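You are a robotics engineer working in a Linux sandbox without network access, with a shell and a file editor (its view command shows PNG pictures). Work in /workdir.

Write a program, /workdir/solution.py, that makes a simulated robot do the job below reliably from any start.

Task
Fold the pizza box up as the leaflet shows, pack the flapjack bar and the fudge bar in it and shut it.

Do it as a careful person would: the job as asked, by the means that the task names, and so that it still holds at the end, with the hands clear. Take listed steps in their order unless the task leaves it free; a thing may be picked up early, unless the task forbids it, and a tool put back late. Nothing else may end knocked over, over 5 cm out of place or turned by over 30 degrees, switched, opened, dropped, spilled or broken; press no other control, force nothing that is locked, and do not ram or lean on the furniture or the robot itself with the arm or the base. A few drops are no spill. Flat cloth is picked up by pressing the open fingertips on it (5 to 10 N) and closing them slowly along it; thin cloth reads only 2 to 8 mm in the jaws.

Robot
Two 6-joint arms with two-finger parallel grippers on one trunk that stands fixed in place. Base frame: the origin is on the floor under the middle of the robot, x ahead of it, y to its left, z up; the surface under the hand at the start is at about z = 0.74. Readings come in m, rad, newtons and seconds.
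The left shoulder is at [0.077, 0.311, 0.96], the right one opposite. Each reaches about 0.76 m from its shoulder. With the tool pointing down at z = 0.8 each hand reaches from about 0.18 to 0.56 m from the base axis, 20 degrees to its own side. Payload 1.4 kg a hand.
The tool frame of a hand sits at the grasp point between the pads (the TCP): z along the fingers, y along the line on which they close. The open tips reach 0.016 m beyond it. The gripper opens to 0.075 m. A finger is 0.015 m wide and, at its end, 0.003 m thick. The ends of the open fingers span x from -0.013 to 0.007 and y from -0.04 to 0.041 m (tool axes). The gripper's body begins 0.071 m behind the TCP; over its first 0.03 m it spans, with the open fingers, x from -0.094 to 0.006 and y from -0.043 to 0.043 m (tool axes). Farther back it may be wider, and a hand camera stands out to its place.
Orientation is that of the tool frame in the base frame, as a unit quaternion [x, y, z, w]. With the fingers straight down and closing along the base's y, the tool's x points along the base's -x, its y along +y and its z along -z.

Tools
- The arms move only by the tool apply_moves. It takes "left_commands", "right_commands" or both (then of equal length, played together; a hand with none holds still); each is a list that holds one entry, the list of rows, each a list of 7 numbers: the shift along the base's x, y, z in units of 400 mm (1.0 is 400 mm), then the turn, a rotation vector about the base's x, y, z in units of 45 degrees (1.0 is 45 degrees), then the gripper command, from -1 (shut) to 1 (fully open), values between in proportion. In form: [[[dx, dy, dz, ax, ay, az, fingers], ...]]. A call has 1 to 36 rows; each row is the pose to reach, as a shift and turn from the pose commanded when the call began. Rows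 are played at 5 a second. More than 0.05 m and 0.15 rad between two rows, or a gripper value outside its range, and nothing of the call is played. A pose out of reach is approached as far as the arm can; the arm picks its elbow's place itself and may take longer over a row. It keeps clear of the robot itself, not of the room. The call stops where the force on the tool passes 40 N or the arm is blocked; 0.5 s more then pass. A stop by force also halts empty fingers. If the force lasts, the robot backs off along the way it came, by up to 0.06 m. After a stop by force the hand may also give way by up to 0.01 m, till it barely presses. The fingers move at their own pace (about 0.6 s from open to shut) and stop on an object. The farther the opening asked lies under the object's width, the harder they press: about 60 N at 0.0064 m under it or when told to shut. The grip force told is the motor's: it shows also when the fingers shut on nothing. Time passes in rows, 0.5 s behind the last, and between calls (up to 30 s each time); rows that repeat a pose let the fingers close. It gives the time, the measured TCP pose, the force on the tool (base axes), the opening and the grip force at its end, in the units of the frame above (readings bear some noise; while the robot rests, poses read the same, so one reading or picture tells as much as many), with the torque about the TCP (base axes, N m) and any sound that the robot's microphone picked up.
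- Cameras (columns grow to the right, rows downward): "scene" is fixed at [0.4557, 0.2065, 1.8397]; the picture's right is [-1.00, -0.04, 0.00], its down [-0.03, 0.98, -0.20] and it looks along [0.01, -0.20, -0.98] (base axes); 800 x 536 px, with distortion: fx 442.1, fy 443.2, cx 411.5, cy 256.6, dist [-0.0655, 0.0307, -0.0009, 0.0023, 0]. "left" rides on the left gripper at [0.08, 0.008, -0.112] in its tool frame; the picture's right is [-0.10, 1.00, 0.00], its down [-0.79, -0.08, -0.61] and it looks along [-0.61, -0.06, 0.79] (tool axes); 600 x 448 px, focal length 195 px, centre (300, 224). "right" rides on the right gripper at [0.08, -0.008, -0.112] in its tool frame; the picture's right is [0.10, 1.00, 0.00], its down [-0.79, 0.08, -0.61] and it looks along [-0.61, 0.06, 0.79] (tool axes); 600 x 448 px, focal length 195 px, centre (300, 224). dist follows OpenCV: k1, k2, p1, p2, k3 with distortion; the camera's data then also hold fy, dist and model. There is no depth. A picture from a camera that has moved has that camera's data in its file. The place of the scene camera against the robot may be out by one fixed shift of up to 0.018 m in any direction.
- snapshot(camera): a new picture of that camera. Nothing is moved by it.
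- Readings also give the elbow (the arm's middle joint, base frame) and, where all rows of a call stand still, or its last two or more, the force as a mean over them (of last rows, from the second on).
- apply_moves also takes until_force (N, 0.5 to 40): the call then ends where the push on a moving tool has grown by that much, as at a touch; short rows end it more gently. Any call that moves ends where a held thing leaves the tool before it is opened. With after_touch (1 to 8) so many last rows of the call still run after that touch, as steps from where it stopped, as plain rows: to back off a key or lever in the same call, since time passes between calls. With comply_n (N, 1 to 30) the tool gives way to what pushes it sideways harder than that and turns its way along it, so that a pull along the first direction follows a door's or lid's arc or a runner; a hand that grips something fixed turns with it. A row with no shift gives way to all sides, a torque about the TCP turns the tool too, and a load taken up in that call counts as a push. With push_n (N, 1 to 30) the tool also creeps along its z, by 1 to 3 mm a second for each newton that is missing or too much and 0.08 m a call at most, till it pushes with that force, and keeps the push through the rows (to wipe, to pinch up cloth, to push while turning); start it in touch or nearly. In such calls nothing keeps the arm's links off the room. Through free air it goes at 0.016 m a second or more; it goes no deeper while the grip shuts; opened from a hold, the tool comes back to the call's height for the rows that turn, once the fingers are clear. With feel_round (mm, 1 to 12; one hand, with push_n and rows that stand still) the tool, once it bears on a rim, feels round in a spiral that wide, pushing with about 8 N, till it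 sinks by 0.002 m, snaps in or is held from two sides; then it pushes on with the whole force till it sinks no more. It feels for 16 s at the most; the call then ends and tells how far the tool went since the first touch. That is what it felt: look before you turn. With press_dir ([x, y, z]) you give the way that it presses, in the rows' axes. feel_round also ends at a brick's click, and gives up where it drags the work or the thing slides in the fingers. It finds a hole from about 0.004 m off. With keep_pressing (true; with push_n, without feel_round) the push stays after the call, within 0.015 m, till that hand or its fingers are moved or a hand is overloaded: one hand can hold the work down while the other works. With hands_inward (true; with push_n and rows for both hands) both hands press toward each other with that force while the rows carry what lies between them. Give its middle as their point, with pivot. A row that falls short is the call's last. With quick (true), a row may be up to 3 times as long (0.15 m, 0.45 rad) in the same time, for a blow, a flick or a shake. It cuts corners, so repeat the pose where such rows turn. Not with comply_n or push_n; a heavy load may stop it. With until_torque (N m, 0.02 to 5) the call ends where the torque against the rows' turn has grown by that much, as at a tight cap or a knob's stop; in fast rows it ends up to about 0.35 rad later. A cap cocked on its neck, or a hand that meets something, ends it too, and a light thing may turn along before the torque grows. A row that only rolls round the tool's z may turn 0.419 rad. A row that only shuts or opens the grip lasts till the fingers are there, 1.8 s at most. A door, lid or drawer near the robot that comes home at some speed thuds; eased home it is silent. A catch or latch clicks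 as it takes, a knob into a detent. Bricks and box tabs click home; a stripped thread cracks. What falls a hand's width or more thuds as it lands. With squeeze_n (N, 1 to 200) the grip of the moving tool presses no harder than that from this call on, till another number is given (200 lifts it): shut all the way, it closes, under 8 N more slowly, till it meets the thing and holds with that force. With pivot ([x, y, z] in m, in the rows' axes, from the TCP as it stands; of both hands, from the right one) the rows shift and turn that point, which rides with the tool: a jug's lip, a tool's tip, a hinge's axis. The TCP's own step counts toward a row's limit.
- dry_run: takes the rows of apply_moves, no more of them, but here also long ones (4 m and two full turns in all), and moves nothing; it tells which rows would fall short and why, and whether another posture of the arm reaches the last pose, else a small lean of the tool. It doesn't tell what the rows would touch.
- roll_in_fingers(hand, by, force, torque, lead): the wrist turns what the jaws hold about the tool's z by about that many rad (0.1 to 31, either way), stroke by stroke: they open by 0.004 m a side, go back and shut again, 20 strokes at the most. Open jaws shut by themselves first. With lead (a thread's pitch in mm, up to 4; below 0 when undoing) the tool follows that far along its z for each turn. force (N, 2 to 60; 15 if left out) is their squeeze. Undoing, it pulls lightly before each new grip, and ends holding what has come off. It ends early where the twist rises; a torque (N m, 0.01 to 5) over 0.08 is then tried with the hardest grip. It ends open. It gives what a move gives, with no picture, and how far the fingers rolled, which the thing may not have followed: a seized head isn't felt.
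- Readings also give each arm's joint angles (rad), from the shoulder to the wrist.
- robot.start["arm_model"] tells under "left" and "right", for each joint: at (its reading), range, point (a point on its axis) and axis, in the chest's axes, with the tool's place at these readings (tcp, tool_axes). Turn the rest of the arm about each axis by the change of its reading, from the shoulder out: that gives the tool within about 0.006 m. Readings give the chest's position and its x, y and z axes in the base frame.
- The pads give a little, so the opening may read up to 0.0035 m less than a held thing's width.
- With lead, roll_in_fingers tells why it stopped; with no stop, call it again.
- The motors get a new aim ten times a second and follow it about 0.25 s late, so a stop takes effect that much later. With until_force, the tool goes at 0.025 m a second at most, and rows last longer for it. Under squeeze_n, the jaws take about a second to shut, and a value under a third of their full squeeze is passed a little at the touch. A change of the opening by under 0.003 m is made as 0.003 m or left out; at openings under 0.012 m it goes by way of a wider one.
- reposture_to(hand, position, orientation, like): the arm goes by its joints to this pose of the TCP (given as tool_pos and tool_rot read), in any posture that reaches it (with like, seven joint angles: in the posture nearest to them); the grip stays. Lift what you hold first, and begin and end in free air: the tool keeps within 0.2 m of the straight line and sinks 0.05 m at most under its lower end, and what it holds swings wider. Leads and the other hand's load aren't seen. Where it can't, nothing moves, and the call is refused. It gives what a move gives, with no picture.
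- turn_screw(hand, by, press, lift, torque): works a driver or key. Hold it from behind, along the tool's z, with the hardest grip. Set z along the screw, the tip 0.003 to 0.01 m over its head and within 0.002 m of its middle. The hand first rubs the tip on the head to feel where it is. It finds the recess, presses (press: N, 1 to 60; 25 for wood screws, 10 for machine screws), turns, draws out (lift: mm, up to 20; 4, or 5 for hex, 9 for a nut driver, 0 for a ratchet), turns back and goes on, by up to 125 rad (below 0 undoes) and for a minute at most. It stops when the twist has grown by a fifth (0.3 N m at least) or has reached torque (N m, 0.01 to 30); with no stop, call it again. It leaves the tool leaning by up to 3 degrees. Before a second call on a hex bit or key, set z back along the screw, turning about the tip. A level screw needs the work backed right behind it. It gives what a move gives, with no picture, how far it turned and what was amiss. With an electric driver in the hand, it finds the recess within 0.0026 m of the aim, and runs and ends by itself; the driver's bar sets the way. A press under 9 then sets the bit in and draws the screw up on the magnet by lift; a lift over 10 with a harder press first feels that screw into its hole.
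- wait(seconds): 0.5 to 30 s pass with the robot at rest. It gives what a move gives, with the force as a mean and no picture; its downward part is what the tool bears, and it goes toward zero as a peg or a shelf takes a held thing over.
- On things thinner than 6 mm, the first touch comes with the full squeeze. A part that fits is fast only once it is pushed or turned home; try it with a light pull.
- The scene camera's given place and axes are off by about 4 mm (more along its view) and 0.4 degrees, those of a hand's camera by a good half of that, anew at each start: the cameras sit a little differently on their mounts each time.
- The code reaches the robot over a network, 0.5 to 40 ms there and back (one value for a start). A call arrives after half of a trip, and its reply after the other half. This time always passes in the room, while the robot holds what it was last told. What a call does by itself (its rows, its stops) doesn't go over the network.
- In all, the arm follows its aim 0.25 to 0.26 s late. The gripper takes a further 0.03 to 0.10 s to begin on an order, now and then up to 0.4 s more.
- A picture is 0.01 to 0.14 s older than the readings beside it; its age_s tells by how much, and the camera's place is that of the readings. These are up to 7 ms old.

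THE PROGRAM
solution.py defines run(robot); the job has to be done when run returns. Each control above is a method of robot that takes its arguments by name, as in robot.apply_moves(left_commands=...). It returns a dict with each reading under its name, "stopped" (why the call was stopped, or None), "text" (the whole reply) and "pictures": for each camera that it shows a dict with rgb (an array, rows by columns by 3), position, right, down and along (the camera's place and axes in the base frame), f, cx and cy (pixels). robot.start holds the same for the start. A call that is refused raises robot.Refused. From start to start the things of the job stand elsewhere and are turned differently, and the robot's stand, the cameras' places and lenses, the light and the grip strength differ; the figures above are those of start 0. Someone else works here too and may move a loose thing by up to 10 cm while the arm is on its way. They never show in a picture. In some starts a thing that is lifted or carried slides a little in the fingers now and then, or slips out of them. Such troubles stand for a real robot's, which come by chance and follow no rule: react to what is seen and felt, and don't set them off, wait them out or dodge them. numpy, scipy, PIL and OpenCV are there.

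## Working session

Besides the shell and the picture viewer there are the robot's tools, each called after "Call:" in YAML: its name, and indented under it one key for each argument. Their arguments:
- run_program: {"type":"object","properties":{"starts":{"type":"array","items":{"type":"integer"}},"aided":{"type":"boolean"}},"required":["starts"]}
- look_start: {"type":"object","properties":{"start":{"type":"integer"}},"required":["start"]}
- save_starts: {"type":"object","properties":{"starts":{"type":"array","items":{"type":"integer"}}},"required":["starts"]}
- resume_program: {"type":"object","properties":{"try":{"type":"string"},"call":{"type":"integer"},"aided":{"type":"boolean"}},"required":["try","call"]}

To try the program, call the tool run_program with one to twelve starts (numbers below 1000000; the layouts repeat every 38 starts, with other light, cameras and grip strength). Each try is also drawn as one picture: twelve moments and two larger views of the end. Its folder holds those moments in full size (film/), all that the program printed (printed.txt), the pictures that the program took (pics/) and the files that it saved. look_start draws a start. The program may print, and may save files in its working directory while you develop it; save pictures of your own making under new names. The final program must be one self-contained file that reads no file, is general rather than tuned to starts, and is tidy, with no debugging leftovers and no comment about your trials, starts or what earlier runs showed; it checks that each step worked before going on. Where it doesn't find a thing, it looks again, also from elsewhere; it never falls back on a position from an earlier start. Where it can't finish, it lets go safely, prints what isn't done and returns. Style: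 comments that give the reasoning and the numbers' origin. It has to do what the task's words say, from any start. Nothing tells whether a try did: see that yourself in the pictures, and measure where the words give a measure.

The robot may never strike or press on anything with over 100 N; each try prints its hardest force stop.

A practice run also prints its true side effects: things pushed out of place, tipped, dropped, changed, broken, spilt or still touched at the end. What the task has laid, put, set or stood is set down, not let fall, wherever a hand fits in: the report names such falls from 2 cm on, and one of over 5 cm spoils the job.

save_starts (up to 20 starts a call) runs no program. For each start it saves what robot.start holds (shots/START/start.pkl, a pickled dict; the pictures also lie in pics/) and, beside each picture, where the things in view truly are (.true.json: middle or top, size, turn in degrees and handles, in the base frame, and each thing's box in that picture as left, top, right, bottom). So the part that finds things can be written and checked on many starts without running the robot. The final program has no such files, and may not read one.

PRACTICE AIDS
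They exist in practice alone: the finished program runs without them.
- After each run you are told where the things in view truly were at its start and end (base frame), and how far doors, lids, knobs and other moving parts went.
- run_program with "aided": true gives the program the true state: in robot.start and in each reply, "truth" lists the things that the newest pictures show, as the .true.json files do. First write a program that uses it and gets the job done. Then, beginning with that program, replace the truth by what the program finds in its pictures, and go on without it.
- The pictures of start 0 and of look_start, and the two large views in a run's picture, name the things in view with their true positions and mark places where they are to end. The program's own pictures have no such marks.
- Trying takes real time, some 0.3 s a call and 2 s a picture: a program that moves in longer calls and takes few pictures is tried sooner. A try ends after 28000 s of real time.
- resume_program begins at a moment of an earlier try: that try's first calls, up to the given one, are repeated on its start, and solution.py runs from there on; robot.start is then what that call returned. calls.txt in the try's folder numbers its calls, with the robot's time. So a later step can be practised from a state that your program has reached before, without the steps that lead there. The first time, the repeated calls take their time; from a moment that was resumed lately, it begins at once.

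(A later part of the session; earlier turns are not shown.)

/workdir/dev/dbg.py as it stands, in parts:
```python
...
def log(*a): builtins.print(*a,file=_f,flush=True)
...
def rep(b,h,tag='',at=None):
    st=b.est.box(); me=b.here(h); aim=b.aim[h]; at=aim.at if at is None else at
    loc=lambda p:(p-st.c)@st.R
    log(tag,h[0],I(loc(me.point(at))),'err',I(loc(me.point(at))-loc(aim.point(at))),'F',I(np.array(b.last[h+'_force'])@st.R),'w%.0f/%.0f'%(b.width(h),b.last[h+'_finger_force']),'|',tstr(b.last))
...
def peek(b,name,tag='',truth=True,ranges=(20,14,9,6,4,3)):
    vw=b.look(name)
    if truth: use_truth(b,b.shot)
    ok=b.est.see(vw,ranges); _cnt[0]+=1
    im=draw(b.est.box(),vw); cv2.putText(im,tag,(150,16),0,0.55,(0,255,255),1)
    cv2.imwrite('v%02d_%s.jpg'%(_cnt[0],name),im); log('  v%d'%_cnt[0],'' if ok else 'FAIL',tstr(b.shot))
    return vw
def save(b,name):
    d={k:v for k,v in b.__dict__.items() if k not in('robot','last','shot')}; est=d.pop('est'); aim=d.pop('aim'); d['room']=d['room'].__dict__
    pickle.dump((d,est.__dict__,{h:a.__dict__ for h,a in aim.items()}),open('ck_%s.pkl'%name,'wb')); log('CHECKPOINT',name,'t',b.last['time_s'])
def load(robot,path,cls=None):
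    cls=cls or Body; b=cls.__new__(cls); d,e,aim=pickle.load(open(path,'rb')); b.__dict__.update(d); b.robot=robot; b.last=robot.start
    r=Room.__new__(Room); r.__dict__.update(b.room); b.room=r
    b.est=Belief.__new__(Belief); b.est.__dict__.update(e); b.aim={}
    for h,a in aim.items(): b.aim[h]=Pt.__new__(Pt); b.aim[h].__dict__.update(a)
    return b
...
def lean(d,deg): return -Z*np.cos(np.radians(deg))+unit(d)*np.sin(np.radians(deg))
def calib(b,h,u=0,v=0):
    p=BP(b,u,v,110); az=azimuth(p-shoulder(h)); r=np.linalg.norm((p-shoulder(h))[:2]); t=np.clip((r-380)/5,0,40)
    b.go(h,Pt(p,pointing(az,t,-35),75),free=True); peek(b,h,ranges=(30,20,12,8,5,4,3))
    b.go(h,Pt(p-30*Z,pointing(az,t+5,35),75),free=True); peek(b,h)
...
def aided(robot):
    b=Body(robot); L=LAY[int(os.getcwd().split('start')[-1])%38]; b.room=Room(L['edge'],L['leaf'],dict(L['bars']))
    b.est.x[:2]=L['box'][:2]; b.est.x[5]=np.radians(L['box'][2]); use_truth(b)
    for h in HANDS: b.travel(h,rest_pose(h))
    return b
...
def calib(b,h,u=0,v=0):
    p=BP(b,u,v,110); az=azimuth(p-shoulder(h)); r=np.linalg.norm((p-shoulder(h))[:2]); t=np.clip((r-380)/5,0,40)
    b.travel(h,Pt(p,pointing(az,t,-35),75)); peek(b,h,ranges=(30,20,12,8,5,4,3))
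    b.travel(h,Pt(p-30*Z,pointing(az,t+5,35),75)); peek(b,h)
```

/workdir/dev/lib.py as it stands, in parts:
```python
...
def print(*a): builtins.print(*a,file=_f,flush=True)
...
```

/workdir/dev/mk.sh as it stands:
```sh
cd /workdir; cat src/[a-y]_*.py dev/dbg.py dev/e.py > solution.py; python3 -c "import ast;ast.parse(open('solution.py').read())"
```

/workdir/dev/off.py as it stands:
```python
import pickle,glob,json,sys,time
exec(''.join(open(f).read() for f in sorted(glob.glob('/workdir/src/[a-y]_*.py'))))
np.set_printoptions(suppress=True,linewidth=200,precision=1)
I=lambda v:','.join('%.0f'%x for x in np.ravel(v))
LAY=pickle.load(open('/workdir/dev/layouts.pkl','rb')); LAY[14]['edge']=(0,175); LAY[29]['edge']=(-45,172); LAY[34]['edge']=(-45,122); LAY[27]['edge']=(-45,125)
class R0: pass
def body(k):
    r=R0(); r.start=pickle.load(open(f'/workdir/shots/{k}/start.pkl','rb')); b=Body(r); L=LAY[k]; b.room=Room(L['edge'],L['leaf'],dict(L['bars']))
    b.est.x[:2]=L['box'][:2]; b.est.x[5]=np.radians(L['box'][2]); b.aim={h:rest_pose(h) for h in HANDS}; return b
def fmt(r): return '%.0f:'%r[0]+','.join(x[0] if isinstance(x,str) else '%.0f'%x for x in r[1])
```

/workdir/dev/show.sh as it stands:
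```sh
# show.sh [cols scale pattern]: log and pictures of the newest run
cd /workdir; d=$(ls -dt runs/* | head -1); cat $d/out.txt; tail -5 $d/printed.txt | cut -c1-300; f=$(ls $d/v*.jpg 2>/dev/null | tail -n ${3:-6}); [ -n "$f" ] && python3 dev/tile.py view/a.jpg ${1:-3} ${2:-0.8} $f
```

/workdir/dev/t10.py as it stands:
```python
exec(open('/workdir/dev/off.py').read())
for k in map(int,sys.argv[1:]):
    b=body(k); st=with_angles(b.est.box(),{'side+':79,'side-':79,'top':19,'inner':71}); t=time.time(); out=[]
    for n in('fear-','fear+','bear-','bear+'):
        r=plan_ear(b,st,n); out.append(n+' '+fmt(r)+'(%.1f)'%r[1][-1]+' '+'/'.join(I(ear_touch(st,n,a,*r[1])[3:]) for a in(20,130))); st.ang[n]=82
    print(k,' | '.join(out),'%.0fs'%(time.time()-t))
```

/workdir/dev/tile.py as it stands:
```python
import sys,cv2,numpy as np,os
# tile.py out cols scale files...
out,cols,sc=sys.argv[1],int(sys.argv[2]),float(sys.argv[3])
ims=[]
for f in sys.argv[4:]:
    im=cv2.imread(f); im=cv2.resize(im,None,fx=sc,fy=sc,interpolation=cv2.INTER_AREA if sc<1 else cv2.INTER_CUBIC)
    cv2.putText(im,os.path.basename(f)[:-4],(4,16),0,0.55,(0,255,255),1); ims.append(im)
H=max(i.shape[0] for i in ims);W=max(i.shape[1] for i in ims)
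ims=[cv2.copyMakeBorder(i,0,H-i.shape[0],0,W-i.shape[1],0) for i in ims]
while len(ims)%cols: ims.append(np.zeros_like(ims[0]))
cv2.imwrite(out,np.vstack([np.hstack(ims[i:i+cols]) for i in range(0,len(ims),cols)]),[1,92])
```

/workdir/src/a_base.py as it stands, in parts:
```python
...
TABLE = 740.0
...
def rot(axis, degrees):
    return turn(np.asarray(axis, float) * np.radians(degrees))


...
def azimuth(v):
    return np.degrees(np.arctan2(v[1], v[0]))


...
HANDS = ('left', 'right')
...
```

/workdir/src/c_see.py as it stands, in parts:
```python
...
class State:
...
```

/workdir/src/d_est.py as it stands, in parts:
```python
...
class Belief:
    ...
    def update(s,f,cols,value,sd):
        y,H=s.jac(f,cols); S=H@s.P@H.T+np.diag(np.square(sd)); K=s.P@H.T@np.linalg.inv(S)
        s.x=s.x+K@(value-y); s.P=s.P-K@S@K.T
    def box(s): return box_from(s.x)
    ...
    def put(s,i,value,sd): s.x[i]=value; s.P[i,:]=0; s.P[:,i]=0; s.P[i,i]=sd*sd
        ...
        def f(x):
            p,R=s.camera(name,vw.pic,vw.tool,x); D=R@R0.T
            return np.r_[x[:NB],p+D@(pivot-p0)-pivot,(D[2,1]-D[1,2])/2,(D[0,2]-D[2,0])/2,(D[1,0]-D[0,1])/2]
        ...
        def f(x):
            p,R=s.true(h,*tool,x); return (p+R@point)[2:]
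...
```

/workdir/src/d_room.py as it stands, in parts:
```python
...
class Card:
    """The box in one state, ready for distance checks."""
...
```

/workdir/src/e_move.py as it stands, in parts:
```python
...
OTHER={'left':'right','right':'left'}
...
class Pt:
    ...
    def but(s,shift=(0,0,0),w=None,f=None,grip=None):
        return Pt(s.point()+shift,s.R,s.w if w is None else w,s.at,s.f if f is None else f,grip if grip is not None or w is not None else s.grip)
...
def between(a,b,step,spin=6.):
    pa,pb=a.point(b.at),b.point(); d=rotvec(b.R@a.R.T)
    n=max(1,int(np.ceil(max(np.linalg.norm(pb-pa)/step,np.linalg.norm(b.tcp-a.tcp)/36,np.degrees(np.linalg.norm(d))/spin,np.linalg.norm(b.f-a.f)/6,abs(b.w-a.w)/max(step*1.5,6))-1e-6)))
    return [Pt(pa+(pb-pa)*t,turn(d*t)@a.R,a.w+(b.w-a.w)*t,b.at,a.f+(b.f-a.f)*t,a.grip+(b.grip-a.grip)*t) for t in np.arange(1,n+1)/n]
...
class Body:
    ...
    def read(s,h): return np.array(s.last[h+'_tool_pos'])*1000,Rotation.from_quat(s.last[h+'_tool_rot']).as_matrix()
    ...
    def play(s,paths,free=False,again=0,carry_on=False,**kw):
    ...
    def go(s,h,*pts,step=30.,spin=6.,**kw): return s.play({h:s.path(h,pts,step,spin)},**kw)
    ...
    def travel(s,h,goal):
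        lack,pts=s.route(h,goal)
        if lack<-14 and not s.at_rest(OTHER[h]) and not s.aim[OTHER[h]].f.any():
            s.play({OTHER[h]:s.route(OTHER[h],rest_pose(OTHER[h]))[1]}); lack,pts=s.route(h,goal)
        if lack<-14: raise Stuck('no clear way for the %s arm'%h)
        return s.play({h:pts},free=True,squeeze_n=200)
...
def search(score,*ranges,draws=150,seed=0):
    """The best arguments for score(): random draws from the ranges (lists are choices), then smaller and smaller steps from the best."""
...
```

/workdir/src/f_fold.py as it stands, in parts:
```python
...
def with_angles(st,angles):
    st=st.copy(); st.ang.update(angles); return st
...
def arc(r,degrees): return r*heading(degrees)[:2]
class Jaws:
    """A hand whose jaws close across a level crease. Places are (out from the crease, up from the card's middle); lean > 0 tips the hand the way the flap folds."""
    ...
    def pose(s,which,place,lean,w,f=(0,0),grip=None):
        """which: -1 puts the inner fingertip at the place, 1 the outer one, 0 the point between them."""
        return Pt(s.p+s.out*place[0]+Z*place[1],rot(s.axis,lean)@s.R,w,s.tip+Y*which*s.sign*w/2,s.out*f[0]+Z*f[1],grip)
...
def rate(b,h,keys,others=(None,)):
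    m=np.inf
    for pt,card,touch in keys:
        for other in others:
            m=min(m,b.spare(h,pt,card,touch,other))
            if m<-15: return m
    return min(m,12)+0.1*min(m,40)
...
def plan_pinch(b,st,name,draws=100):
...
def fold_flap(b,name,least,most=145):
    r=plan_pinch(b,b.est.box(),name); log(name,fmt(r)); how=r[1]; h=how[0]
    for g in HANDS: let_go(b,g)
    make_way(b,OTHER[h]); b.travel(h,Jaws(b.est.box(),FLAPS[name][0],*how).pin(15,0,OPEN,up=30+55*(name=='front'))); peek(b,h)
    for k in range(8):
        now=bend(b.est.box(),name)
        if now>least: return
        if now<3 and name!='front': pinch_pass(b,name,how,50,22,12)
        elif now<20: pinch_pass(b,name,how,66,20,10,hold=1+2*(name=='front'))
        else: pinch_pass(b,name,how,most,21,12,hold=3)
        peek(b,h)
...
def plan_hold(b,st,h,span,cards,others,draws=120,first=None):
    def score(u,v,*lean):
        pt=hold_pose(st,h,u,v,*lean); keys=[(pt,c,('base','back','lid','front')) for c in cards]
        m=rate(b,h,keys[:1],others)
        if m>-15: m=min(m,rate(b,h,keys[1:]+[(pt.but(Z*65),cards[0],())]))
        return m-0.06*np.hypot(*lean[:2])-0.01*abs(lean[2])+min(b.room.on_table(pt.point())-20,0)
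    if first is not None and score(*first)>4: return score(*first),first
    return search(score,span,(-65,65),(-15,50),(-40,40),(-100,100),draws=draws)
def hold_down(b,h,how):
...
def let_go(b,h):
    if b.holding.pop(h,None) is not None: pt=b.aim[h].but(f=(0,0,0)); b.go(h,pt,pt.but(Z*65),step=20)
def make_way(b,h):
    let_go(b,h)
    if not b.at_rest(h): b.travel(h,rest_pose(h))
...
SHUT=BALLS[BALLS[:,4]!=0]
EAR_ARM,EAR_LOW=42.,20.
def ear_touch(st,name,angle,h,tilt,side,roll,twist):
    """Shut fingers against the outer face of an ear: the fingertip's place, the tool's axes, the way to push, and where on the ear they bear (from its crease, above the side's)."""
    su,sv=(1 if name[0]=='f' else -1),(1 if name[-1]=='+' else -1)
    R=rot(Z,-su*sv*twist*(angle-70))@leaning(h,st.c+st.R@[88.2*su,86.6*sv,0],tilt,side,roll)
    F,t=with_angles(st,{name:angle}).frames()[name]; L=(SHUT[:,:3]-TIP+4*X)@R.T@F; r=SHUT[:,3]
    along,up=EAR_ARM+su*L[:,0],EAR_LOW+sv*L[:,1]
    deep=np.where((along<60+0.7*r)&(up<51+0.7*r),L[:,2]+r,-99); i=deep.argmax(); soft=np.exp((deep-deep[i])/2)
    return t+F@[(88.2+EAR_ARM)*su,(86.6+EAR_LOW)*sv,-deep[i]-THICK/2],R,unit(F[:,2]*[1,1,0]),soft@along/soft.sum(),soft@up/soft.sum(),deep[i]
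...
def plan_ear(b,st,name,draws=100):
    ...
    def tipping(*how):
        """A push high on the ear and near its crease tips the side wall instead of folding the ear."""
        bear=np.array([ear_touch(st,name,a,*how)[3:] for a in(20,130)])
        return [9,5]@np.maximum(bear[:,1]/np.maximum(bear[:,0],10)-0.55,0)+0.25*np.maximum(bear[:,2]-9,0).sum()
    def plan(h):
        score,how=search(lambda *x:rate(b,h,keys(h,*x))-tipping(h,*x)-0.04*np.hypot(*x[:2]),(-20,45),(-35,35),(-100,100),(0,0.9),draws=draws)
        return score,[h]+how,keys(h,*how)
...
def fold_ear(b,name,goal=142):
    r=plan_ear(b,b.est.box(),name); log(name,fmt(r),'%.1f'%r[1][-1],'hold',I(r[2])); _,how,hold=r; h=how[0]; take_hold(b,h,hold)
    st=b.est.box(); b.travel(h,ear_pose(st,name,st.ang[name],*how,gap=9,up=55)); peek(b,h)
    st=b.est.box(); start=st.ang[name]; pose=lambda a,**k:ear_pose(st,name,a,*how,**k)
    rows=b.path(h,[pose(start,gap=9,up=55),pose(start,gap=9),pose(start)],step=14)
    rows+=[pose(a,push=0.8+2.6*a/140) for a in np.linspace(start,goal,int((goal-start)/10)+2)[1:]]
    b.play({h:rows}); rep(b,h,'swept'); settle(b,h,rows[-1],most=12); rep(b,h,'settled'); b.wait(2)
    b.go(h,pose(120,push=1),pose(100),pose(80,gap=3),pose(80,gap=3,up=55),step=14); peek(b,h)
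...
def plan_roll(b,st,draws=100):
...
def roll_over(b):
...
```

```bash
cd /workdir; python3 - <<'E'
s=open('src/f_fold.py').read()
s=s.replace("EAR_ARM,EAR_LOW=42.,20.","EAR_ARM=43.")
s=s.replace("def ear_touch(st,name,angle,h,tilt,side,roll,twist):","def ear_touch(st,name,angle,h,tilt,side,roll,low,twist):")
s=s.replace("EAR_LOW","low")
s=s.replace("return [9,5]@np.maximum(bear[:,1]/np.maximum(bear[:,0],10)-0.55,0)+0.25*np.maximum(bear[:,2]-9,0).sum()","return [9,4]@np.maximum(bear[:,1]/np.maximum(bear[:,0],10)-0.8,0)+0.25*np.maximum(bear[:,2]-12,0).sum()")
s=s.replace("(-20,45),(-35,35),(-100,100),(0,0.9),draws=draws)","(-20,45),(-35,35),(-100,100),(18,30),(0,0.9),draws=draws)")
s=s.replace("rows+=[pose(a,push=0.8+2.6*a/140) for a in","rows+=[pose(a,push=0.8+2.6*a/140,up=np.interp(a,[0,70,140],[0,6,-5])) for a in")
open('src/f_fold.py','w').write(s)
E
python3 dev/t10.py 27 29 2 10 1 0 26; grep -n "" runs/026_start29/calls.txt | sed -n '70,90p' | cut -c1-80 | tr '\n' ';'; grep -n "" runs/026_start27/calls.txt | sed -n '66,74p' | cut -c1-80| tr '\n' ';'
```

```text
27 fear- 1:l,30,25,40,27,0(0.1) 43,52,33/54,43,8 | fear+ 11:l,39,-20,15,27,1(0.6) 43,35,4/40,32,4 | bear- 13:r,26,15,-52,27,1(0.7) 47,37,5/43,32,3 | bear+ 10:r,14,19,68,28,0(0.4) 52,48,15/44,39,5 6s
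29 fear- 5:r,20,-3,-11,25,0(0.0) 44,47,19/48,42,7 | fear+ 12:l,42,-3,36,23,1(0.8) 43,32,4/41,28,4 | bear- 13:r,35,16,-14,29,1(0.8) 52,43,8/45,33,3 | bear+ 12:r,-3,5,-100,26,0(0.0) 58,47,22/45,33,5 7s
2 fear- 2:r,28,3,12,27,0(0.4) 39,47,21/48,48,15 | fear+ 11:l,7,-2,94,29,0(0.4) 44,40,8/43,38,6 | bear- 12:r,22,-9,-100,22,0(0.1) 52,41,12/42,29,3 | bear+ 7:r,5,21,52,30,0(0.4) 48,50,21/46,45,10 8s
10 fear- 8:l,13,-1,-24,27,0(0.2) 46,49,18/47,43,10 | fear+ 10:l,26,-27,-63,28,0(0.5) 44,41,7/42,36,4 | bear- 13:r,17,18,-55,29,1(0.7) 45,36,5/43,33,3 | bear+ -7:r,-2,4,7,30,1(0.8) 44,52,29/47,46,13 7s
1 fear- 5:r,17,0,-10,24,0(0.0) 44,46,18/48,43,8 | fear+ 12:l,42,5,48,25,1(0.8) 42,33,4/40,30,4 | bear- 13:r,20,17,-77,30,0(0.3) 52,42,8/44,34,4 | bear+ 11:r,-4,10,-100,29,0(0.1) 59,48,22/45,35,5 7s
0 fear- -0:r,25,-14,-56,24,0(0.0) 39,52,29/50,42,9 | fear+ 11:l,41,-17,19,27,1(0.8) 42,34,3/40,32,4 | bear- 13:r,24,3,-76,24,0(0.1) 53,43,12/43,29,3 | bear+ 9:r,10,17,75,24,0(0.3) 49,46,14/44,37,6 6s
26 fear- 0:l,39,-22,19,30,0(0.2) 56,45,11/42,34,3 | fear+ 11:l,34,-10,-37,25,0(0.5) 44,39,7/42,34,5 | bear- 13:r,7,15,-83,24,0(0.3) 52,42,11/43,29,5 | bear+ 13:r,7,3,-78,23,0(0.0) 55,45,12/43,32,5 7s
70:70 149.9 s snapshot;71:71 151.2 s apply_moves;72:72 155.9 s apply_moves;73:73 157.4 s wait;74:74 159.7 s apply_moves;75:75 159.8 s snapshot;76:76 160.9 s apply_moves;77:77 165.3 s apply_moves;78:78 166.8 s wait;79:79 168.9 s apply_moves;80:80 168.9 s snapshot;81:81 170.2 s apply_moves;82:82 174.7 s apply_moves;83:83 178.2 s wait;84:84 180.7 s apply_moves;85:85 180.7 s snapshot;86:86 181.8 s apply_moves;87:87 188.5 s apply_moves;88:88 192.0 s wait;89:89 194.8 s apply_moves;90:90 194.8 s snapshot;66:66 142.3 s apply_moves;67:67 145.8 s wait;68:68 148.6 s apply_moves;69:69 148.6 s snapshot;70:70 152.9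 s apply_moves;71:71 152.9 s snapshot;72:72 153.9 s apply_moves;73:73 156.3 s apply_moves;74:74 158.2 s apply_moves;
```

```bash
cd /workdir; cat > dev/ck.py <<'E'
import sys,re,glob
d=sorted(glob.glob('/workdir/runs/%s_*'%sys.argv[1]))
for r in d:
    calls=[l.split() for l in open(r+'/calls.txt')]; out=[]
    for n,t in re.findall(r'CHECKPOINT (\S+) t ([\d.]+)',open(r+'/out.txt').read()):
        out.append('%s=%s'%(n,[c[0] for c in calls if c[0].isdigit() and abs(float(c[1])-float(t))<0.06][-1]))
    print(r.split('/')[-1],*out)
E
python3 dev/ck.py 026; cat > dev/e.py <<'E'
def run(robot):
    b=load(robot,'/workdir/runs/026_start29/ck_inner.pkl')
    for n in('fear-','fear+','bear-','bear+'): fold_ear(b,n)
    save(b,'ears')
    fold_flap(b,'front',25)
    save(b,'front')
    roll_over(b)
    save(b,'roll')
E
sh dev/mk.sh
```

```text
026_start27 sides=69 inner=103 ears=153 front=198 roll=214
026_start29 sides=64 inner=90
```

Call:
resume_program:
  try: "026_start29"
  call: 90
  aided: true

```text
start 29: the program crashed; ended at 288 s after 37 calls; force stops 0; side effects: stall box front is still touched; picture: runs/027_start29/film.png
truly, at the start (base frame, m): pizza box middle [0.406, -0.162, 0.741], turned 153.0 degrees; flapjack bar middle [0.417, 0.118, 0.748], turned -122.0 degrees; pizza box inside top [0.405, -0.164, 0.743], turned 153.0 degrees; fudge bar middle [0.642, 0.001, 0.748], turned -149.0 degrees; pizza box back wall middle [0.352, -0.268, 0.741], turned to -0.0 degrees (shut 90.0, open 0.0); pizza box right back ear middle [0.252, -0.216, 0.741], turned to 0.0 degrees (shut 90.0, open 0.0); pizza box right side middle [0.305, -0.111, 0.741], turned to 0.0 degrees (shut 90.0, open 0.0); pizza box lid middle [0.301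, -0.369, 0.741], turned to 0.0 degrees (shut 90.0, open 0.0); pizza box right lid wing middle [0.208, -0.325, 0.741], turned to 0.0 degrees (shut 90.0, open 0.0); pizza box left back ear middle [0.453, -0.318, 0.741], turned to 0.0 degrees (shut 90.0, open 0.0); pizza box left side middle [0.507, -0.214, 0.741], turned to 0.0 degrees (shut 90.0, open 0.0); pizza box left lid wing middle [0.391, -0.418, 0.741], turned to 0.0 degrees (shut 90.0, open 0.0); pizza box front wall middle [0.459, -0.057, 0.741], turned to -0.0 degrees (shut 90.0, open 0.0); pizza box lid flap middle [0.252, -0.465, 0.741], turned to 0.0 degrees (shut 90.0, open 0.0); pizza box right front ear middle [0.358, -0.007, 0.741], turned to -0.0 degrees (shut 90.0, open 0.0); leaflet middle [0.538, -0.464, 0.873], turned -132.0 degrees
truly, at the end (base frame, m): pizza box middle [0.35, -0.202, 0.742], turned 159.0 degrees; flapjack bar middle [0.413, 0.123, 0.748], turned -129.0 degrees; pizza box inside top [0.349, -0.204, 0.743], turned 159.0 degrees; fudge bar middle [0.642, 0.001, 0.748], turned -149.0 degrees; pizza box front wall middle [0.392, -0.092, 0.741], turned to 0.0 degrees (shut 90.0, open 0.0); pizza box wall top middle [0.403, -0.064, 0.743], turned to 18.6 degrees (shut 90.0, open 0.0); pizza box inner wall middle [0.404, -0.061, 0.77], turned to 70.5 degrees (shut 90.0, open 0.0); pizza box right front ear middle [0.318, -0.098, 0.776], turned to 93.5 degrees (shut 90.0, open 0.0); pizza box left back ear middle [0.381, -0.316, 0.777], turned to 78.4 degrees (shut 90.0, open 0.0); pizza box left front ear middle [0.482, -0.128, 0.766], turned to 1.4 degrees (shut 90.0, open 0.0); pizza box back wall middle [0.307, -0.313, 0.742], turned to -0.0 degrees (shut 90.0, open 0.0);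 pizza box right side middle [0.261, -0.168, 0.767], turned to 71.2 degrees (shut 90.0, open 0.0); pizza box left side middle [0.44, -0.237, 0.766], turned to 67.0 degrees (shut 90.0, open 0.0); pizza box right back ear middle [0.218, -0.278, 0.766], turned to -1.3 degrees (shut 90.0, open 0.0); pizza box lid middle [0.266, -0.418, 0.742], turned to -0.0 degrees (shut 90.0, open 0.0); pizza box left lid wing middle [0.361, -0.459, 0.742], turned to -0.1 degrees (shut 90.0, open 0.0)
truly, parts that move: pizza box back wall turns from 90 (shut) to 0 (open) degrees: -0 at the start, -0.2 to 0.1 on the way, -0 at the end; pizza box right back ear turns from 90 (shut) to 0 (open) degrees: 0 at the start, -1.5 to 0 on the way, -1.3 at the end; pizza box right side turns from 90 (shut) to 0 (open) degrees: 0 at the start, 0 to 135.1 on the way, 71.2 at the end; pizza box lid turns from 90 (shut) to 0 (open) degrees: 0 at the start, -0.1 to 0.1 on the way, -0 at the end; pizza box right lid wing turns from 90 (shut) to 0 (open) degrees: 0 at the start, 0 to 0 on the way, 0 at the end; pizza box left back ear turns from 90 (shut) to 0 (open) degrees: 0 at the start, -7.7 to 150 on the way, 78.4 at the end; pizza box left side turns from 90 (shut) to 0 (open) degrees: 0 at the start, 0 to 138.4 on the way, 67 at the end; pizza box left lid wing turns from 90 (shut) to 0 (open) degrees: 0 at the start, -0.3 to 0 on the way, -0.1 at the end
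Traceback (most recent call last):
  File "solution.py", line 996, in run
    for n in('fear-','fear+','bear-','bear+'): fold_ear(b,n)
                                               ~~~~~~~~^^^^^
  File "solution.py", line 856, in fold_ear
    r=plan_ear(b,b.est.box(),name); log(name,fmt(r),'%.1f'%r[1][-1],'hold',I(r[2])); _,how,hold=r; h=how[0]; take_hold(b,h,hold)
                                                                           ~^^^^^^
  File "solution.py", line 902, in I
    def I(v): return ','.join('%.0f'%x for x in np.ravel(v)).replace('-0','0')
                     ~~~~~~~~^^^^^^^^^^^^^^^^^^^^^^^^^^^^^^^
  File "solution.py", line 902, in <genexpr>
    def I(v): return ','.join('%.0f'%x for x in np.ravel(v)).replace('-0','0')
                              ~~~~~~^~
TypeError: must be real number, not NoneType
```

```bash
cd /workdir; sh dev/show.sh 3 0.7 9
```

```text
fear- 5:r,14,4,18,26,0 0.3 hold -108,-29,45,-14,-66
   !! row 12 (left hand): the arm was blocked (hand on something outsi []
hold l -109,-30,12 err 0,0,0 F 5,3,1 w0/39 | side+=78 side-=71 B389,-197,63
  v1  top=19 inner=71
swept r 46,-83,30 err -12,-18,-1 F 3,-2,1 w0/39 | side-=78 B351,-204,68
settled r 53,-73,31 err -12,-18,-1 F 2,-3,-2 w0/38 | 
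  v2  
fear+ 11:l,33,-15,-42,24,0 0.4 hold -254,-12,0,0,-56
hold r -255,-5,-1 err -1,7,-4 F 0,0,15 w0/39 | 
  v3  
swept l 46,80,21 err -12,19,-5 F 3,3,1 w0/39 | side+=71 fear+=172
settled l 50,72,23 err -15,21,-5 F 1,3,1 w0/38 | fear+=164
  v4  fear+=94
bear- 13:r,9,15,-100,24,0 0.0 hold 100,-2,12,-18,-62
hold l 104,4,-2 err 3,7,-5 F 2,4,19 w0/38 | 
  v5  
swept r -52,-74,35 err 5,-12,8 F -1,4,1 w0/39 | side-=67 bear-=150
settled r -57,-62,27 err 6,-9,7 F 1,-2,-2 w0/39 | bear-=140
  v6  bear-=78
                     ~~~~~~~~^^^^^^^^^^^^^^^^^^^^^^^^^^^^^^^
  File "solution.py", line 902, in <genexpr>
    def I(v): return ','.join('%.0f'%x for x in np.ravel(v)).replace('-0','0')
                              ~~~~~~^~
TypeError: must be real number, not NoneType
```

View /workdir/runs/027_start29/film.png

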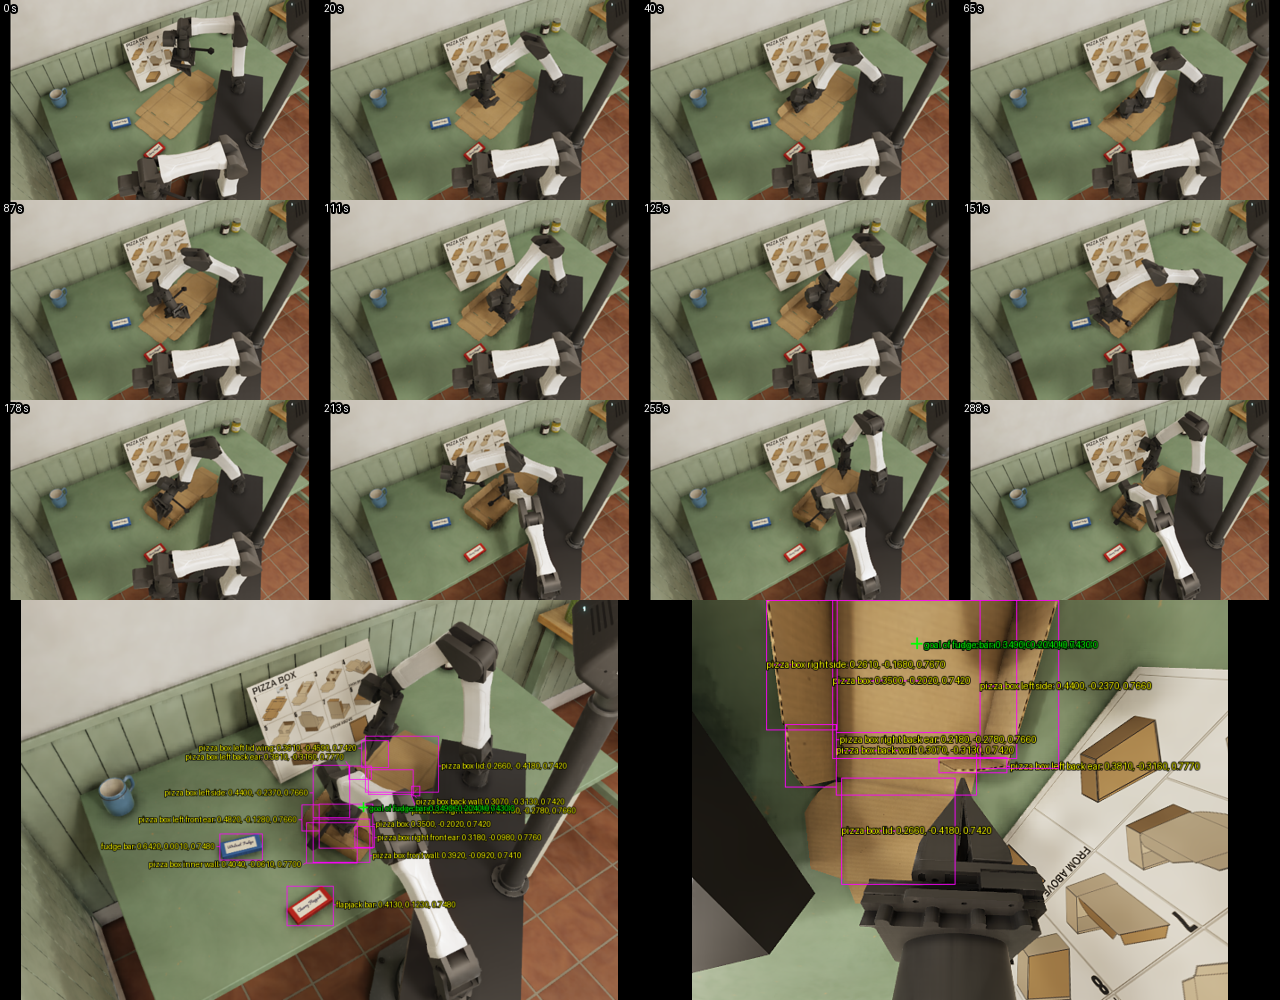

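View /workdir/view/a.jpg

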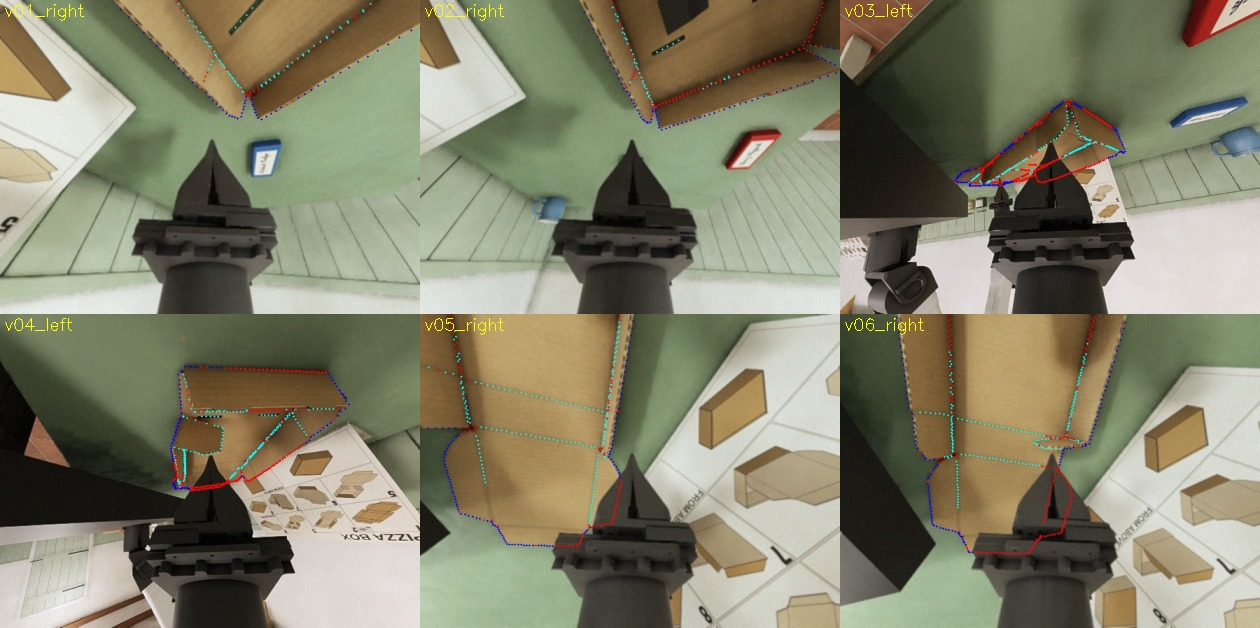

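```bash
cd /workdir; cat > src/g_place.py <<'E'
# ---------------------------------------------------------------- moving the box about
def placed(st,x,y,yaw): return State([x,y,TABLE],rot(Z,yaw),st.ang)
def place_of(st): return np.array([*st.c[:2],azimuth(st.R[:,0])])
def wall_pose(st,name,h,sign,along,pitch,slant,w=30,up=0):
    """The jaws astride a standing wall, 17 mm down from its top."""
    a=st.ang[name]; return Jaws(st,name,h,sign,along,pitch).pose(0,arc(36,a)+[0,up],a-90+slant,w)
def plan_shift(b,st,goal,draws=100):
    walls=[n for n in('side+','side-') if st.ang[n]>55]; here=place_of(st); best=(-np.inf,)
    for part in(1,0.7,0.45,0.25):
        states=[st,placed(st,*(here+(goal-here)*part))]; cards=[Card(s) for s in states]
        def score(name,*how):
            keys=[(wall_pose(s,name,*how,up=up),c,(name,)) for up in(0,45) for s,c in zip(states,cards)]
            return rate(b,how[0],keys)-0.05*abs(how[3])-0.25*abs(how[4])-0.03*abs(how[2])
        value,how=search(score,walls,list(HANDS),[1,-1],(-55,55),(-45,45),(-15,20),draws=draws)
        best=max(best,(min(value,3)+part,how,part),key=lambda f:f[0])
        if value>3: break
    return best
def shift_box(b,goal):
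    goal=np.array(goal,float)
    for _ in range(4):
        st=b.est.box(); here=place_of(st)
        if np.linalg.norm((goal-here)*[1,1,3])<18: return
        r=plan_shift(b,st,goal); log('shift',I(here),'->',I(goal),fmt(r),r[1][0],r[2]); _,how,part=r; h=how[1]
        for g in HANDS: let_go(b,g)
        make_way(b,OTHER[h]); b.travel(h,wall_pose(st,*how,w=45,up=45)); peek(b,h)
        st=b.est.box(); here=place_of(st); grasp=wall_pose(st,*how)
        b.go(h,wall_pose(st,*how,w=45,up=45),grasp,step=14,free=True); shut=grasp.but(w=0)
        b.play({h:between(grasp,shut,4)+[shut]*3},squeeze_n=12); rep(b,h,'grasp')
        n=int(np.linalg.norm((goal-here)*[1,1,4])*part/14)+2; states=[placed(st,*(here+(goal-here)*part*t)) for t in np.linspace(0,1,n)]
        rows=[wall_pose(s,*how,w=0,up=4) for s in states]; b.play({h:rows+[wall_pose(states[-1],*how,w=0)]*2}); rep(b,h,'there')
        b.go(h,wall_pose(states[-1],*how,w=30),wall_pose(states[-1],*how,w=45,up=45),step=12,squeeze_n=200)
        x,y,yaw=place_of(states[-1])
        for i,v,sd in((0,x,8),(1,y,8),(5,np.radians(yaw),0.06)): b.est.put(i,v,sd)
        peek(b,h)
E
python3 - <<'E'
s=open('/workdir/src/f_fold.py').read()
s=s.replace("return m-0.06*np.hypot(*lean[:2])-0.01*abs(lean[2])+","return m-0.05*np.hypot(*lean[:2])-0.25*max(np.hypot(*lean[:2])-22,0)-0.01*abs(lean[2])+")
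s=s.replace("(-65,65),(-15,50),(-40,40),(-100,100),draws=draws)","(-65,65),(-15,38),(-30,30),(-100,100),draws=2*draws)")
s=s.replace("push=0.8+2.6*a/140","push=0.5+1.5*a/140")
s=s.replace("I(r[2]))","I(r[2] or 0))")
open('/workdir/src/f_fold.py','w').write(s)
E
cat > dev/t10.py <<'E'
exec(open('/workdir/dev/off.py').read())
b=body(int(sys.argv[1])); b.room.bars={}
for p in sys.argv[2:]:
    st=placed(with_angles(b.est.box(),{'side+':76,'side-':76}),*eval(p)); t=time.time(); out=[]
    out.append('in '+fmt(plan_pinch(b,st,'inner'))); st.ang.update(top=19,inner=71)
    for n in('fear-','fear+','bear-','bear+'):
        r=plan_ear(b,st,n); out.append(n+' '+fmt(r)[:4]); st.ang[n]=82
    out.append('fr '+fmt(plan_pinch(b,st,'front'))); st.ang['front']=27
    r=plan_roll(b,st); out.append('roll '+fmt(r)+' '+I(r[2] or 0))
    print(p,' | '.join(out),'%.0fs'%(time.time()-t))
E
python3 dev/t10.py 29 400,-100,70 360,-100,70 400,-50,60 380,-130,85 & python3 dev/t10.py 26 400,-100,90 400,-150,90 400,-50,100 370,-80,90; wait
```

```text
400,-100,90 in -2:r,1,24,-4 | fear- 6:l, | fear+ 11:l | bear- 13:r | bear+ 13:r | fr 8:r,1,17,-7 | roll 5:l,1,-0,-0 -130,9,2,2,-36 11s
400,-150,90 in -1:r,1,4,-0 | fear- 5:l, | fear+ 11:l | bear- 13:r | bear+ 13:r | fr 8:r,1,17,-7 | roll 5:l,1,1,-4 -130,16,3,-0,-39 11s
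400,-50,100 in -3:r,1,16,-11 | fear- 11:l | fear+ 11:l | bear- 13:r | bear+ 13:r | fr 8:r,1,17,-7 | roll 5:l,1,-0,-0 -130,6,5,3,-25 10s
370,-80,90 in -2:r,1,14,-5 | fear- 9:l, | fear+ 10:l | bear- 13:r | bear+ 13:r | fr 8:r,1,17,-7 | roll 5:l,1,-0,-0 -130,17,2,-0,-41 10s
400,-100,70 in -4:l,1,18,-20 | fear- 3:r, | fear+ 12:l | bear- 13:r | bear+ 12:r | fr 8:r,1,17,-7 | roll 5:l,1,4,-2 -128,3,6,0,-55 11s
360,-100,70 in -2:r,1,23,-8 | fear- 5:l, | fear+ 10:l | bear- 13:r | bear+ -2:r | fr 8:r,1,17,-7 | roll 5:l,1,-0,-0 -130,12,5,-0,-52 11s
400,-50,60 in -2:l,1,24,-4 | fear- 2:l, | fear+ 12:l | bear- 13:r | bear+ 11:r | fr 8:l,1,15,-8 | roll 5:l,1,3,-1 -61,2,4,-9,-50 10s
380,-130,85 in -1:r,1,4,-0 | fear- 5:l, | fear+ 11:l | bear- 9:r, | bear+ 13:r | fr 8:r,1,17,-7 | roll 5:l,1,-0,-0 -130,19,3,-1,-39 11s
```

```bash
cd /workdir; cat > dev/e.py <<'E'
def run(robot):
    b=aided(robot); t=time.time()
    for h in HANDS: calib(b,h,u=60*(h=='left')); make_way(b,h)
    fold_flap(b,'side-',72); shift_box(b,(395,-140,90)); fold_flap(b,'side+',72)
    save(b,'sides')
    fold_flap(b,'inner',70)
    shift_box(b,(395,-130,90))
    save(b,'inner')
    for n in('fear-','fear+','bear-','bear+'): fold_ear(b,n)
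    save(b,'ears')
    fold_flap(b,'front',25)
    save(b,'front')
    roll_over(b)
    save(b,'roll')
E
sed -i 's/for k in range(8):/for k in range(6):/' src/f_fold.py; sh dev/mk.sh
```

```text
(no output)
```

Call:
run_program:
  starts: [26,14]
  aided: true

```text
start 26: the program ran to its end; ended at 441 s after 199 calls; force stops 1, the hardest at 40 N; side effects: stall box back is still touched; picture: runs/028_start26/film.png
truly, at the start (base frame, m): pizza box middle [0.404, -0.175, 0.741], turned 175.0 degrees; flapjack bar middle [0.431, 0.183, 0.748], turned 121.0 degrees; pizza box inside top [0.404, -0.176, 0.743], turned 175.0 degrees; fudge bar middle [0.575, 0.191, 0.748], turned 79.0 degrees; pizza box right side middle [0.292, -0.164, 0.741], turned to -0.0 degrees (shut 90.0, open 0.0); pizza box right front ear middle [0.303, -0.047, 0.741], turned to -0.0 degrees (shut 90.0, open 0.0); pizza box right back ear middle [0.281, -0.281, 0.741], turned to 0.0 degrees (shut 90.0, open 0.0); pizza box front wall middle [0.416, -0.057, 0.741], turned to -0.0 degrees (shut 90.0, open 0.0); pizza box wall top middle [0.419, -0.027, 0.741], turned to -0.0 degrees (shut 90.0, open 0.0); pizza box back wall middle [0.393, -0.292, 0.741], turned to -0.0 degrees (shut 90.0, open 0.0); pizza box inner wall middle [0.421, 0.002, 0.741], turned to -0.0 degrees (shut 90.0, open 0.0); pizza box left side middle [0.517, -0.185, 0.741], turned to 0.0 degrees (shut 90.0, open 0.0); pizza box left front ear middle [0.528, -0.068, 0.741], turned to -0.0 degrees (shut 90.0, open 0.0); pizza box right lid wing middle [0.28, -0.399, 0.741], turned to 0.0 degrees (shut 90.0, open 0.0); pizza box left back ear middle [0.506, -0.302, 0.741], turned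 to 0.0 degrees (shut 90.0, open 0.0); pizza box lid middle [0.382, -0.405, 0.741], turned to 0.0 degrees (shut 90.0, open 0.0)
truly, at the end (base frame, m): pizza box middle [0.388, -0.223, 0.742], turned -178.0 degrees; flapjack bar middle [0.431, 0.183, 0.748], turned 121.0 degrees; pizza box inside top [0.388, -0.225, 0.743], turned -178.0 degrees; fudge bar middle [0.575, 0.191, 0.748], turned 79.0 degrees; pizza box back wall middle [0.392, -0.341, 0.741], turned to 0.2 degrees (shut 90.0, open 0.0); pizza box right back ear middle [0.323, -0.318, 0.776], turned to 80.4 degrees (shut 90.0, open 0.0); pizza box left back ear middle [0.46, -0.314, 0.776], turned to 79.6 degrees (shut 90.0, open 0.0); pizza box front wall middle [0.384, -0.105, 0.742], turned to -1.0 degrees (shut 90.0, open 0.0); pizza box lid middle [0.395, -0.454, 0.742], turned to 0.1 degrees (shut 90.0, open 0.0); pizza box wall top middle [0.383, -0.075, 0.742], turned to 10.9 degrees (shut 90.0, open 0.0); pizza box right front ear middle [0.289, -0.109, 0.767], turned to 0.5 degrees (shut 90.0, open 0.0); pizza box inner wall middle [0.383, -0.048, 0.754], turned to 14.6 degrees (shut 90.0, open 0.0); pizza box left front ear middle [0.48, -0.103, 0.767], turned to 0.6 degrees (shut 90.0, open 0.0); pizza box right side middle [0.293, -0.226, 0.767], turned to 70.4 degrees (shut 90.0, open 0.0); pizza box right lid wing middle [0.293, -0.461, 0.742], turned to 0.0 degrees (shut 90.0, open 0.0); pizza box left lid wing middle [0.498, -0.454, 0.742], turned to 0.0 degrees (shut 90.0, open 0.0)
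truly, parts that move: pizza box right side turns from 90 (shut) to 0 (open) degrees: -0 at the start, -0 to 135.6 on the way, 70.4 at the end; pizza box right front ear turns from 90 (shut) to 0 (open) degrees: -0 at the start, -1.5 to 0.6 on the way, 0.5 at the end; pizza box right back ear turns from 90 (shut) to 0 (open) degrees: 0 at the start, -1.6 to 149 on the way, 80.4 at the end; pizza box front wall turns from 90 (shut) to 0 (open) degrees: -0 at the start, -2.1 to 1.9 on the way, -1 at the end; pizza box wall top turns from 90 (shut) to 0 (open) degrees: -0 at the start, -0 to 80 on the way, 10.9 at the end; pizza box back wall turns from 90 (shut) to 0 (open) degrees: -0 at the start, -0.2 to 0.5 on the way, 0.2 at the end; pizza box inner wall turns from 90 (shut) to 0 (open) degrees: -0 at the start, -0 to 80.4 on the way, 14.6 at the end; pizza box left side turns from 90 (shut) to 0 (open) degrees: 0 at the start, 0 to 135.7 on the way, 69.3 at the end

start 14: the program crashed; ended at 74 s after 39 calls; force stops 0; side effects: none; picture: runs/028_start14/film.png
truly, at the start (base frame, m): pizza box middle [0.317, -0.191, 0.741], turned -160.0 degrees; flapjack bar middle [0.477, 0.087, 0.748], turned -7.0 degrees; pizza box inside top [0.317, -0.193, 0.743], turned -160.0 degrees; fudge bar middle [0.516, 0.217, 0.748], turned 120.0 degrees; pizza box back wall middle [0.358, -0.302, 0.741], turned to -0.0 degrees (shut 90.0, open 0.0); pizza box left back ear middle [0.464, -0.262, 0.741], turned to 0.0 degrees (shut 90.0, open 0.0); pizza box left side middle [0.423, -0.152, 0.741], turned to 0.0 degrees (shut 90.0, open 0.0); pizza box right back ear middle [0.252, -0.341, 0.741], turned to 0.0 degrees (shut 90.0, open 0.0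); pizza box right side middle [0.211, -0.23, 0.741], turned to 0.0 degrees (shut 90.0, open 0.0); pizza box lid middle [0.397, -0.408, 0.741], turned to 0.0 degrees (shut 90.0, open 0.0); pizza box front wall middle [0.275, -0.08, 0.741], turned to -0.0 degrees (shut 90.0, open 0.0); pizza box left lid wing middle [0.495, -0.375, 0.741], turned to 0.0 degrees (shut 90.0, open 0.0); pizza box right lid wing middle [0.302, -0.447, 0.741], turned to 0.0 degrees (shut 90.0, open 0.0); pizza box left front ear middle [0.382, -0.041, 0.741], turned to -0.0 degrees (shut 90.0, open 0.0); pizza box wall top middle [0.265, -0.052, 0.741], turned to -0.0 degrees (shut 90.0, open 0.0); pizza box right front ear middle [0.17, -0.12, 0.741], turned to -0.0 degrees (shut 90.0, open 0.0)
truly, at the end (base frame, m): pizza box middle [0.33, -0.189, 0.742], turned -161.0 degrees; flapjack bar middle [0.477, 0.087, 0.748], turned -7.0 degrees; pizza box inside top [0.331, -0.19, 0.743], turned -161.0 degrees; fudge bar middle [0.516, 0.217, 0.748], turned 120.0 degrees; pizza box left side middle [0.437, -0.152, 0.742], turned to 0.1 degrees (shut 90.0, open 0.0); pizza box left front ear middle [0.398, -0.041, 0.742], turned to 0.0 degrees (shut 90.0, open 0.0); pizza box left back ear middle [0.475, -0.263, 0.742], turned to 0.0 degrees (shut 90.0, open 0.0); pizza box front wall middle [0.291, -0.077, 0.742], turned to 0.0 degrees (shut 90.0, open 0.0); pizza box wall top middle [0.282, -0.049, 0.742], turned to -0.0 degrees (shut 90.0, open 0.0); pizza box back wall middle [0.369, -0.3, 0.742], turned to 0.0 degrees (shut 90.0, open 0.0); pizza box inner wall middle [0.272, -0.021, 0.742], turned to -0.0 degrees (shut 90.0, open 0.0); pizza box right side middle [0.223, -0.225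, 0.742], turned to 0.0 degrees (shut 90.0, open 0.0); leaflet middle [0.672, -0.164, 0.873], turned -84.0 degrees; pizza box right front ear middle [0.185, -0.114, 0.742], turned to 0.0 degrees (shut 90.0, open 0.0); pizza box right back ear middle [0.261, -0.337, 0.742], turned to 0.0 degrees (shut 90.0, open 0.0); pizza box left lid wing middle [0.504, -0.377, 0.742], turned to 0.0 degrees (shut 90.0, open 0.0)
truly, parts that move: pizza box back wall turns from 90 (shut) to 0 (open) degrees: -0 at the start, -0 to -0 on the way, 0 at the end; pizza box left back ear turns from 90 (shut) to 0 (open) degrees: 0 at the start, 0 to 0.1 on the way, 0 at the end; pizza box left side turns from 90 (shut) to 0 (open) degrees: 0 at the start, 0 to 0.1 on the way, 0.1 at the end; pizza box right back ear turns from 90 (shut) to 0 (open) degrees: 0 at the start, 0 to 0 on the way, 0 at the end; pizza box right side turns from 90 (shut) to 0 (open) degrees: 0 at the start, 0 to 0 on the way, 0 at the end; pizza box lid turns from 90 (shut) to 0 (open) degrees: 0 at the start, 0 to 0 on the way, 0 at the end; pizza box front wall turns from 90 (shut) to 0 (open) degrees: -0 at the start, -0 to -0 on the way, 0 at the end; pizza box left lid wing turns from 90 (shut) to 0 (open) degrees: 0 at the start, 0 to 0 on the way, 0 at the end
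Traceback (most recent call last):
  File "solution.py", line 1031, in run
    fold_flap(b,'side-',72); shift_box(b,(395,-140,90)); fold_flap(b,'side+',72)
                             ~~~~~~~~~^^^^^^^^^^^^^^^^^
  File "solution.py", line 920, in shift_box
    r=plan_shift(b,st,goal); log('shift',I(here),'->',I(goal),fmt(r),r[1][0],r[2]); _,how,part=r; h=how[1]
  File "solution.py", line 911, in plan_shift
    value,how=search(score,walls,list(HANDS),[1,-1],(-55,55),(-45,45),(-15,20),draws=draws)
              ~~~~~~^^^^^^^^^^^^^^^^^^^^^^^^^^^^^^^^^^^^^^^^^^^^^^^^^^^^^^^^^^^^^^^^^^^^^^^
  File "solution.py", line 698, in search
    found=sorted(((score(*x),x) for x in(draw() for _ in range(draws))),key=lambda f:-f[0])[:3]
          ~~~~~~^^^^^^^^^^^^^^^^^^^^^^^^^^^^^^^^^^^^^^^^^^^^^^^^^^^^^^^^^^^^^^^^^^^^^^^^^^^
  File "solution.py", line 698, in <genexpr>
    found=sorted(((score(*x),x) for x in(draw() for _ in range(draws))),key=lambda f:-f[0])[:3]
                                        ^^^^^^^^^^^^^^^^^^^^^^^^^^^^^^
  File "solution.py", line 698, in <genexpr>
    found=sorted(((score(*x),x) for x in(draw() for _ in range(draws))),key=lambda f:-f[0])[:3]
                                         ~~~~^^
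  File "solution.py", line 696, in draw
    return [(r[dice.integers(len(r))] if near is None else near[i]) if isinstance(r,list) else dice.uniform(*r) if near is None
               ~~~~~~~~~~~~~^^^^^^^^
  File "numpy/random/_generator.pyx", line 677, in numpy.random._generator.Generator.integers
  File "numpy/random/_bounded_integers.pyx", line 1334, in numpy.random._bounded_integers._rand_int64
ValueError: high <= 0
```

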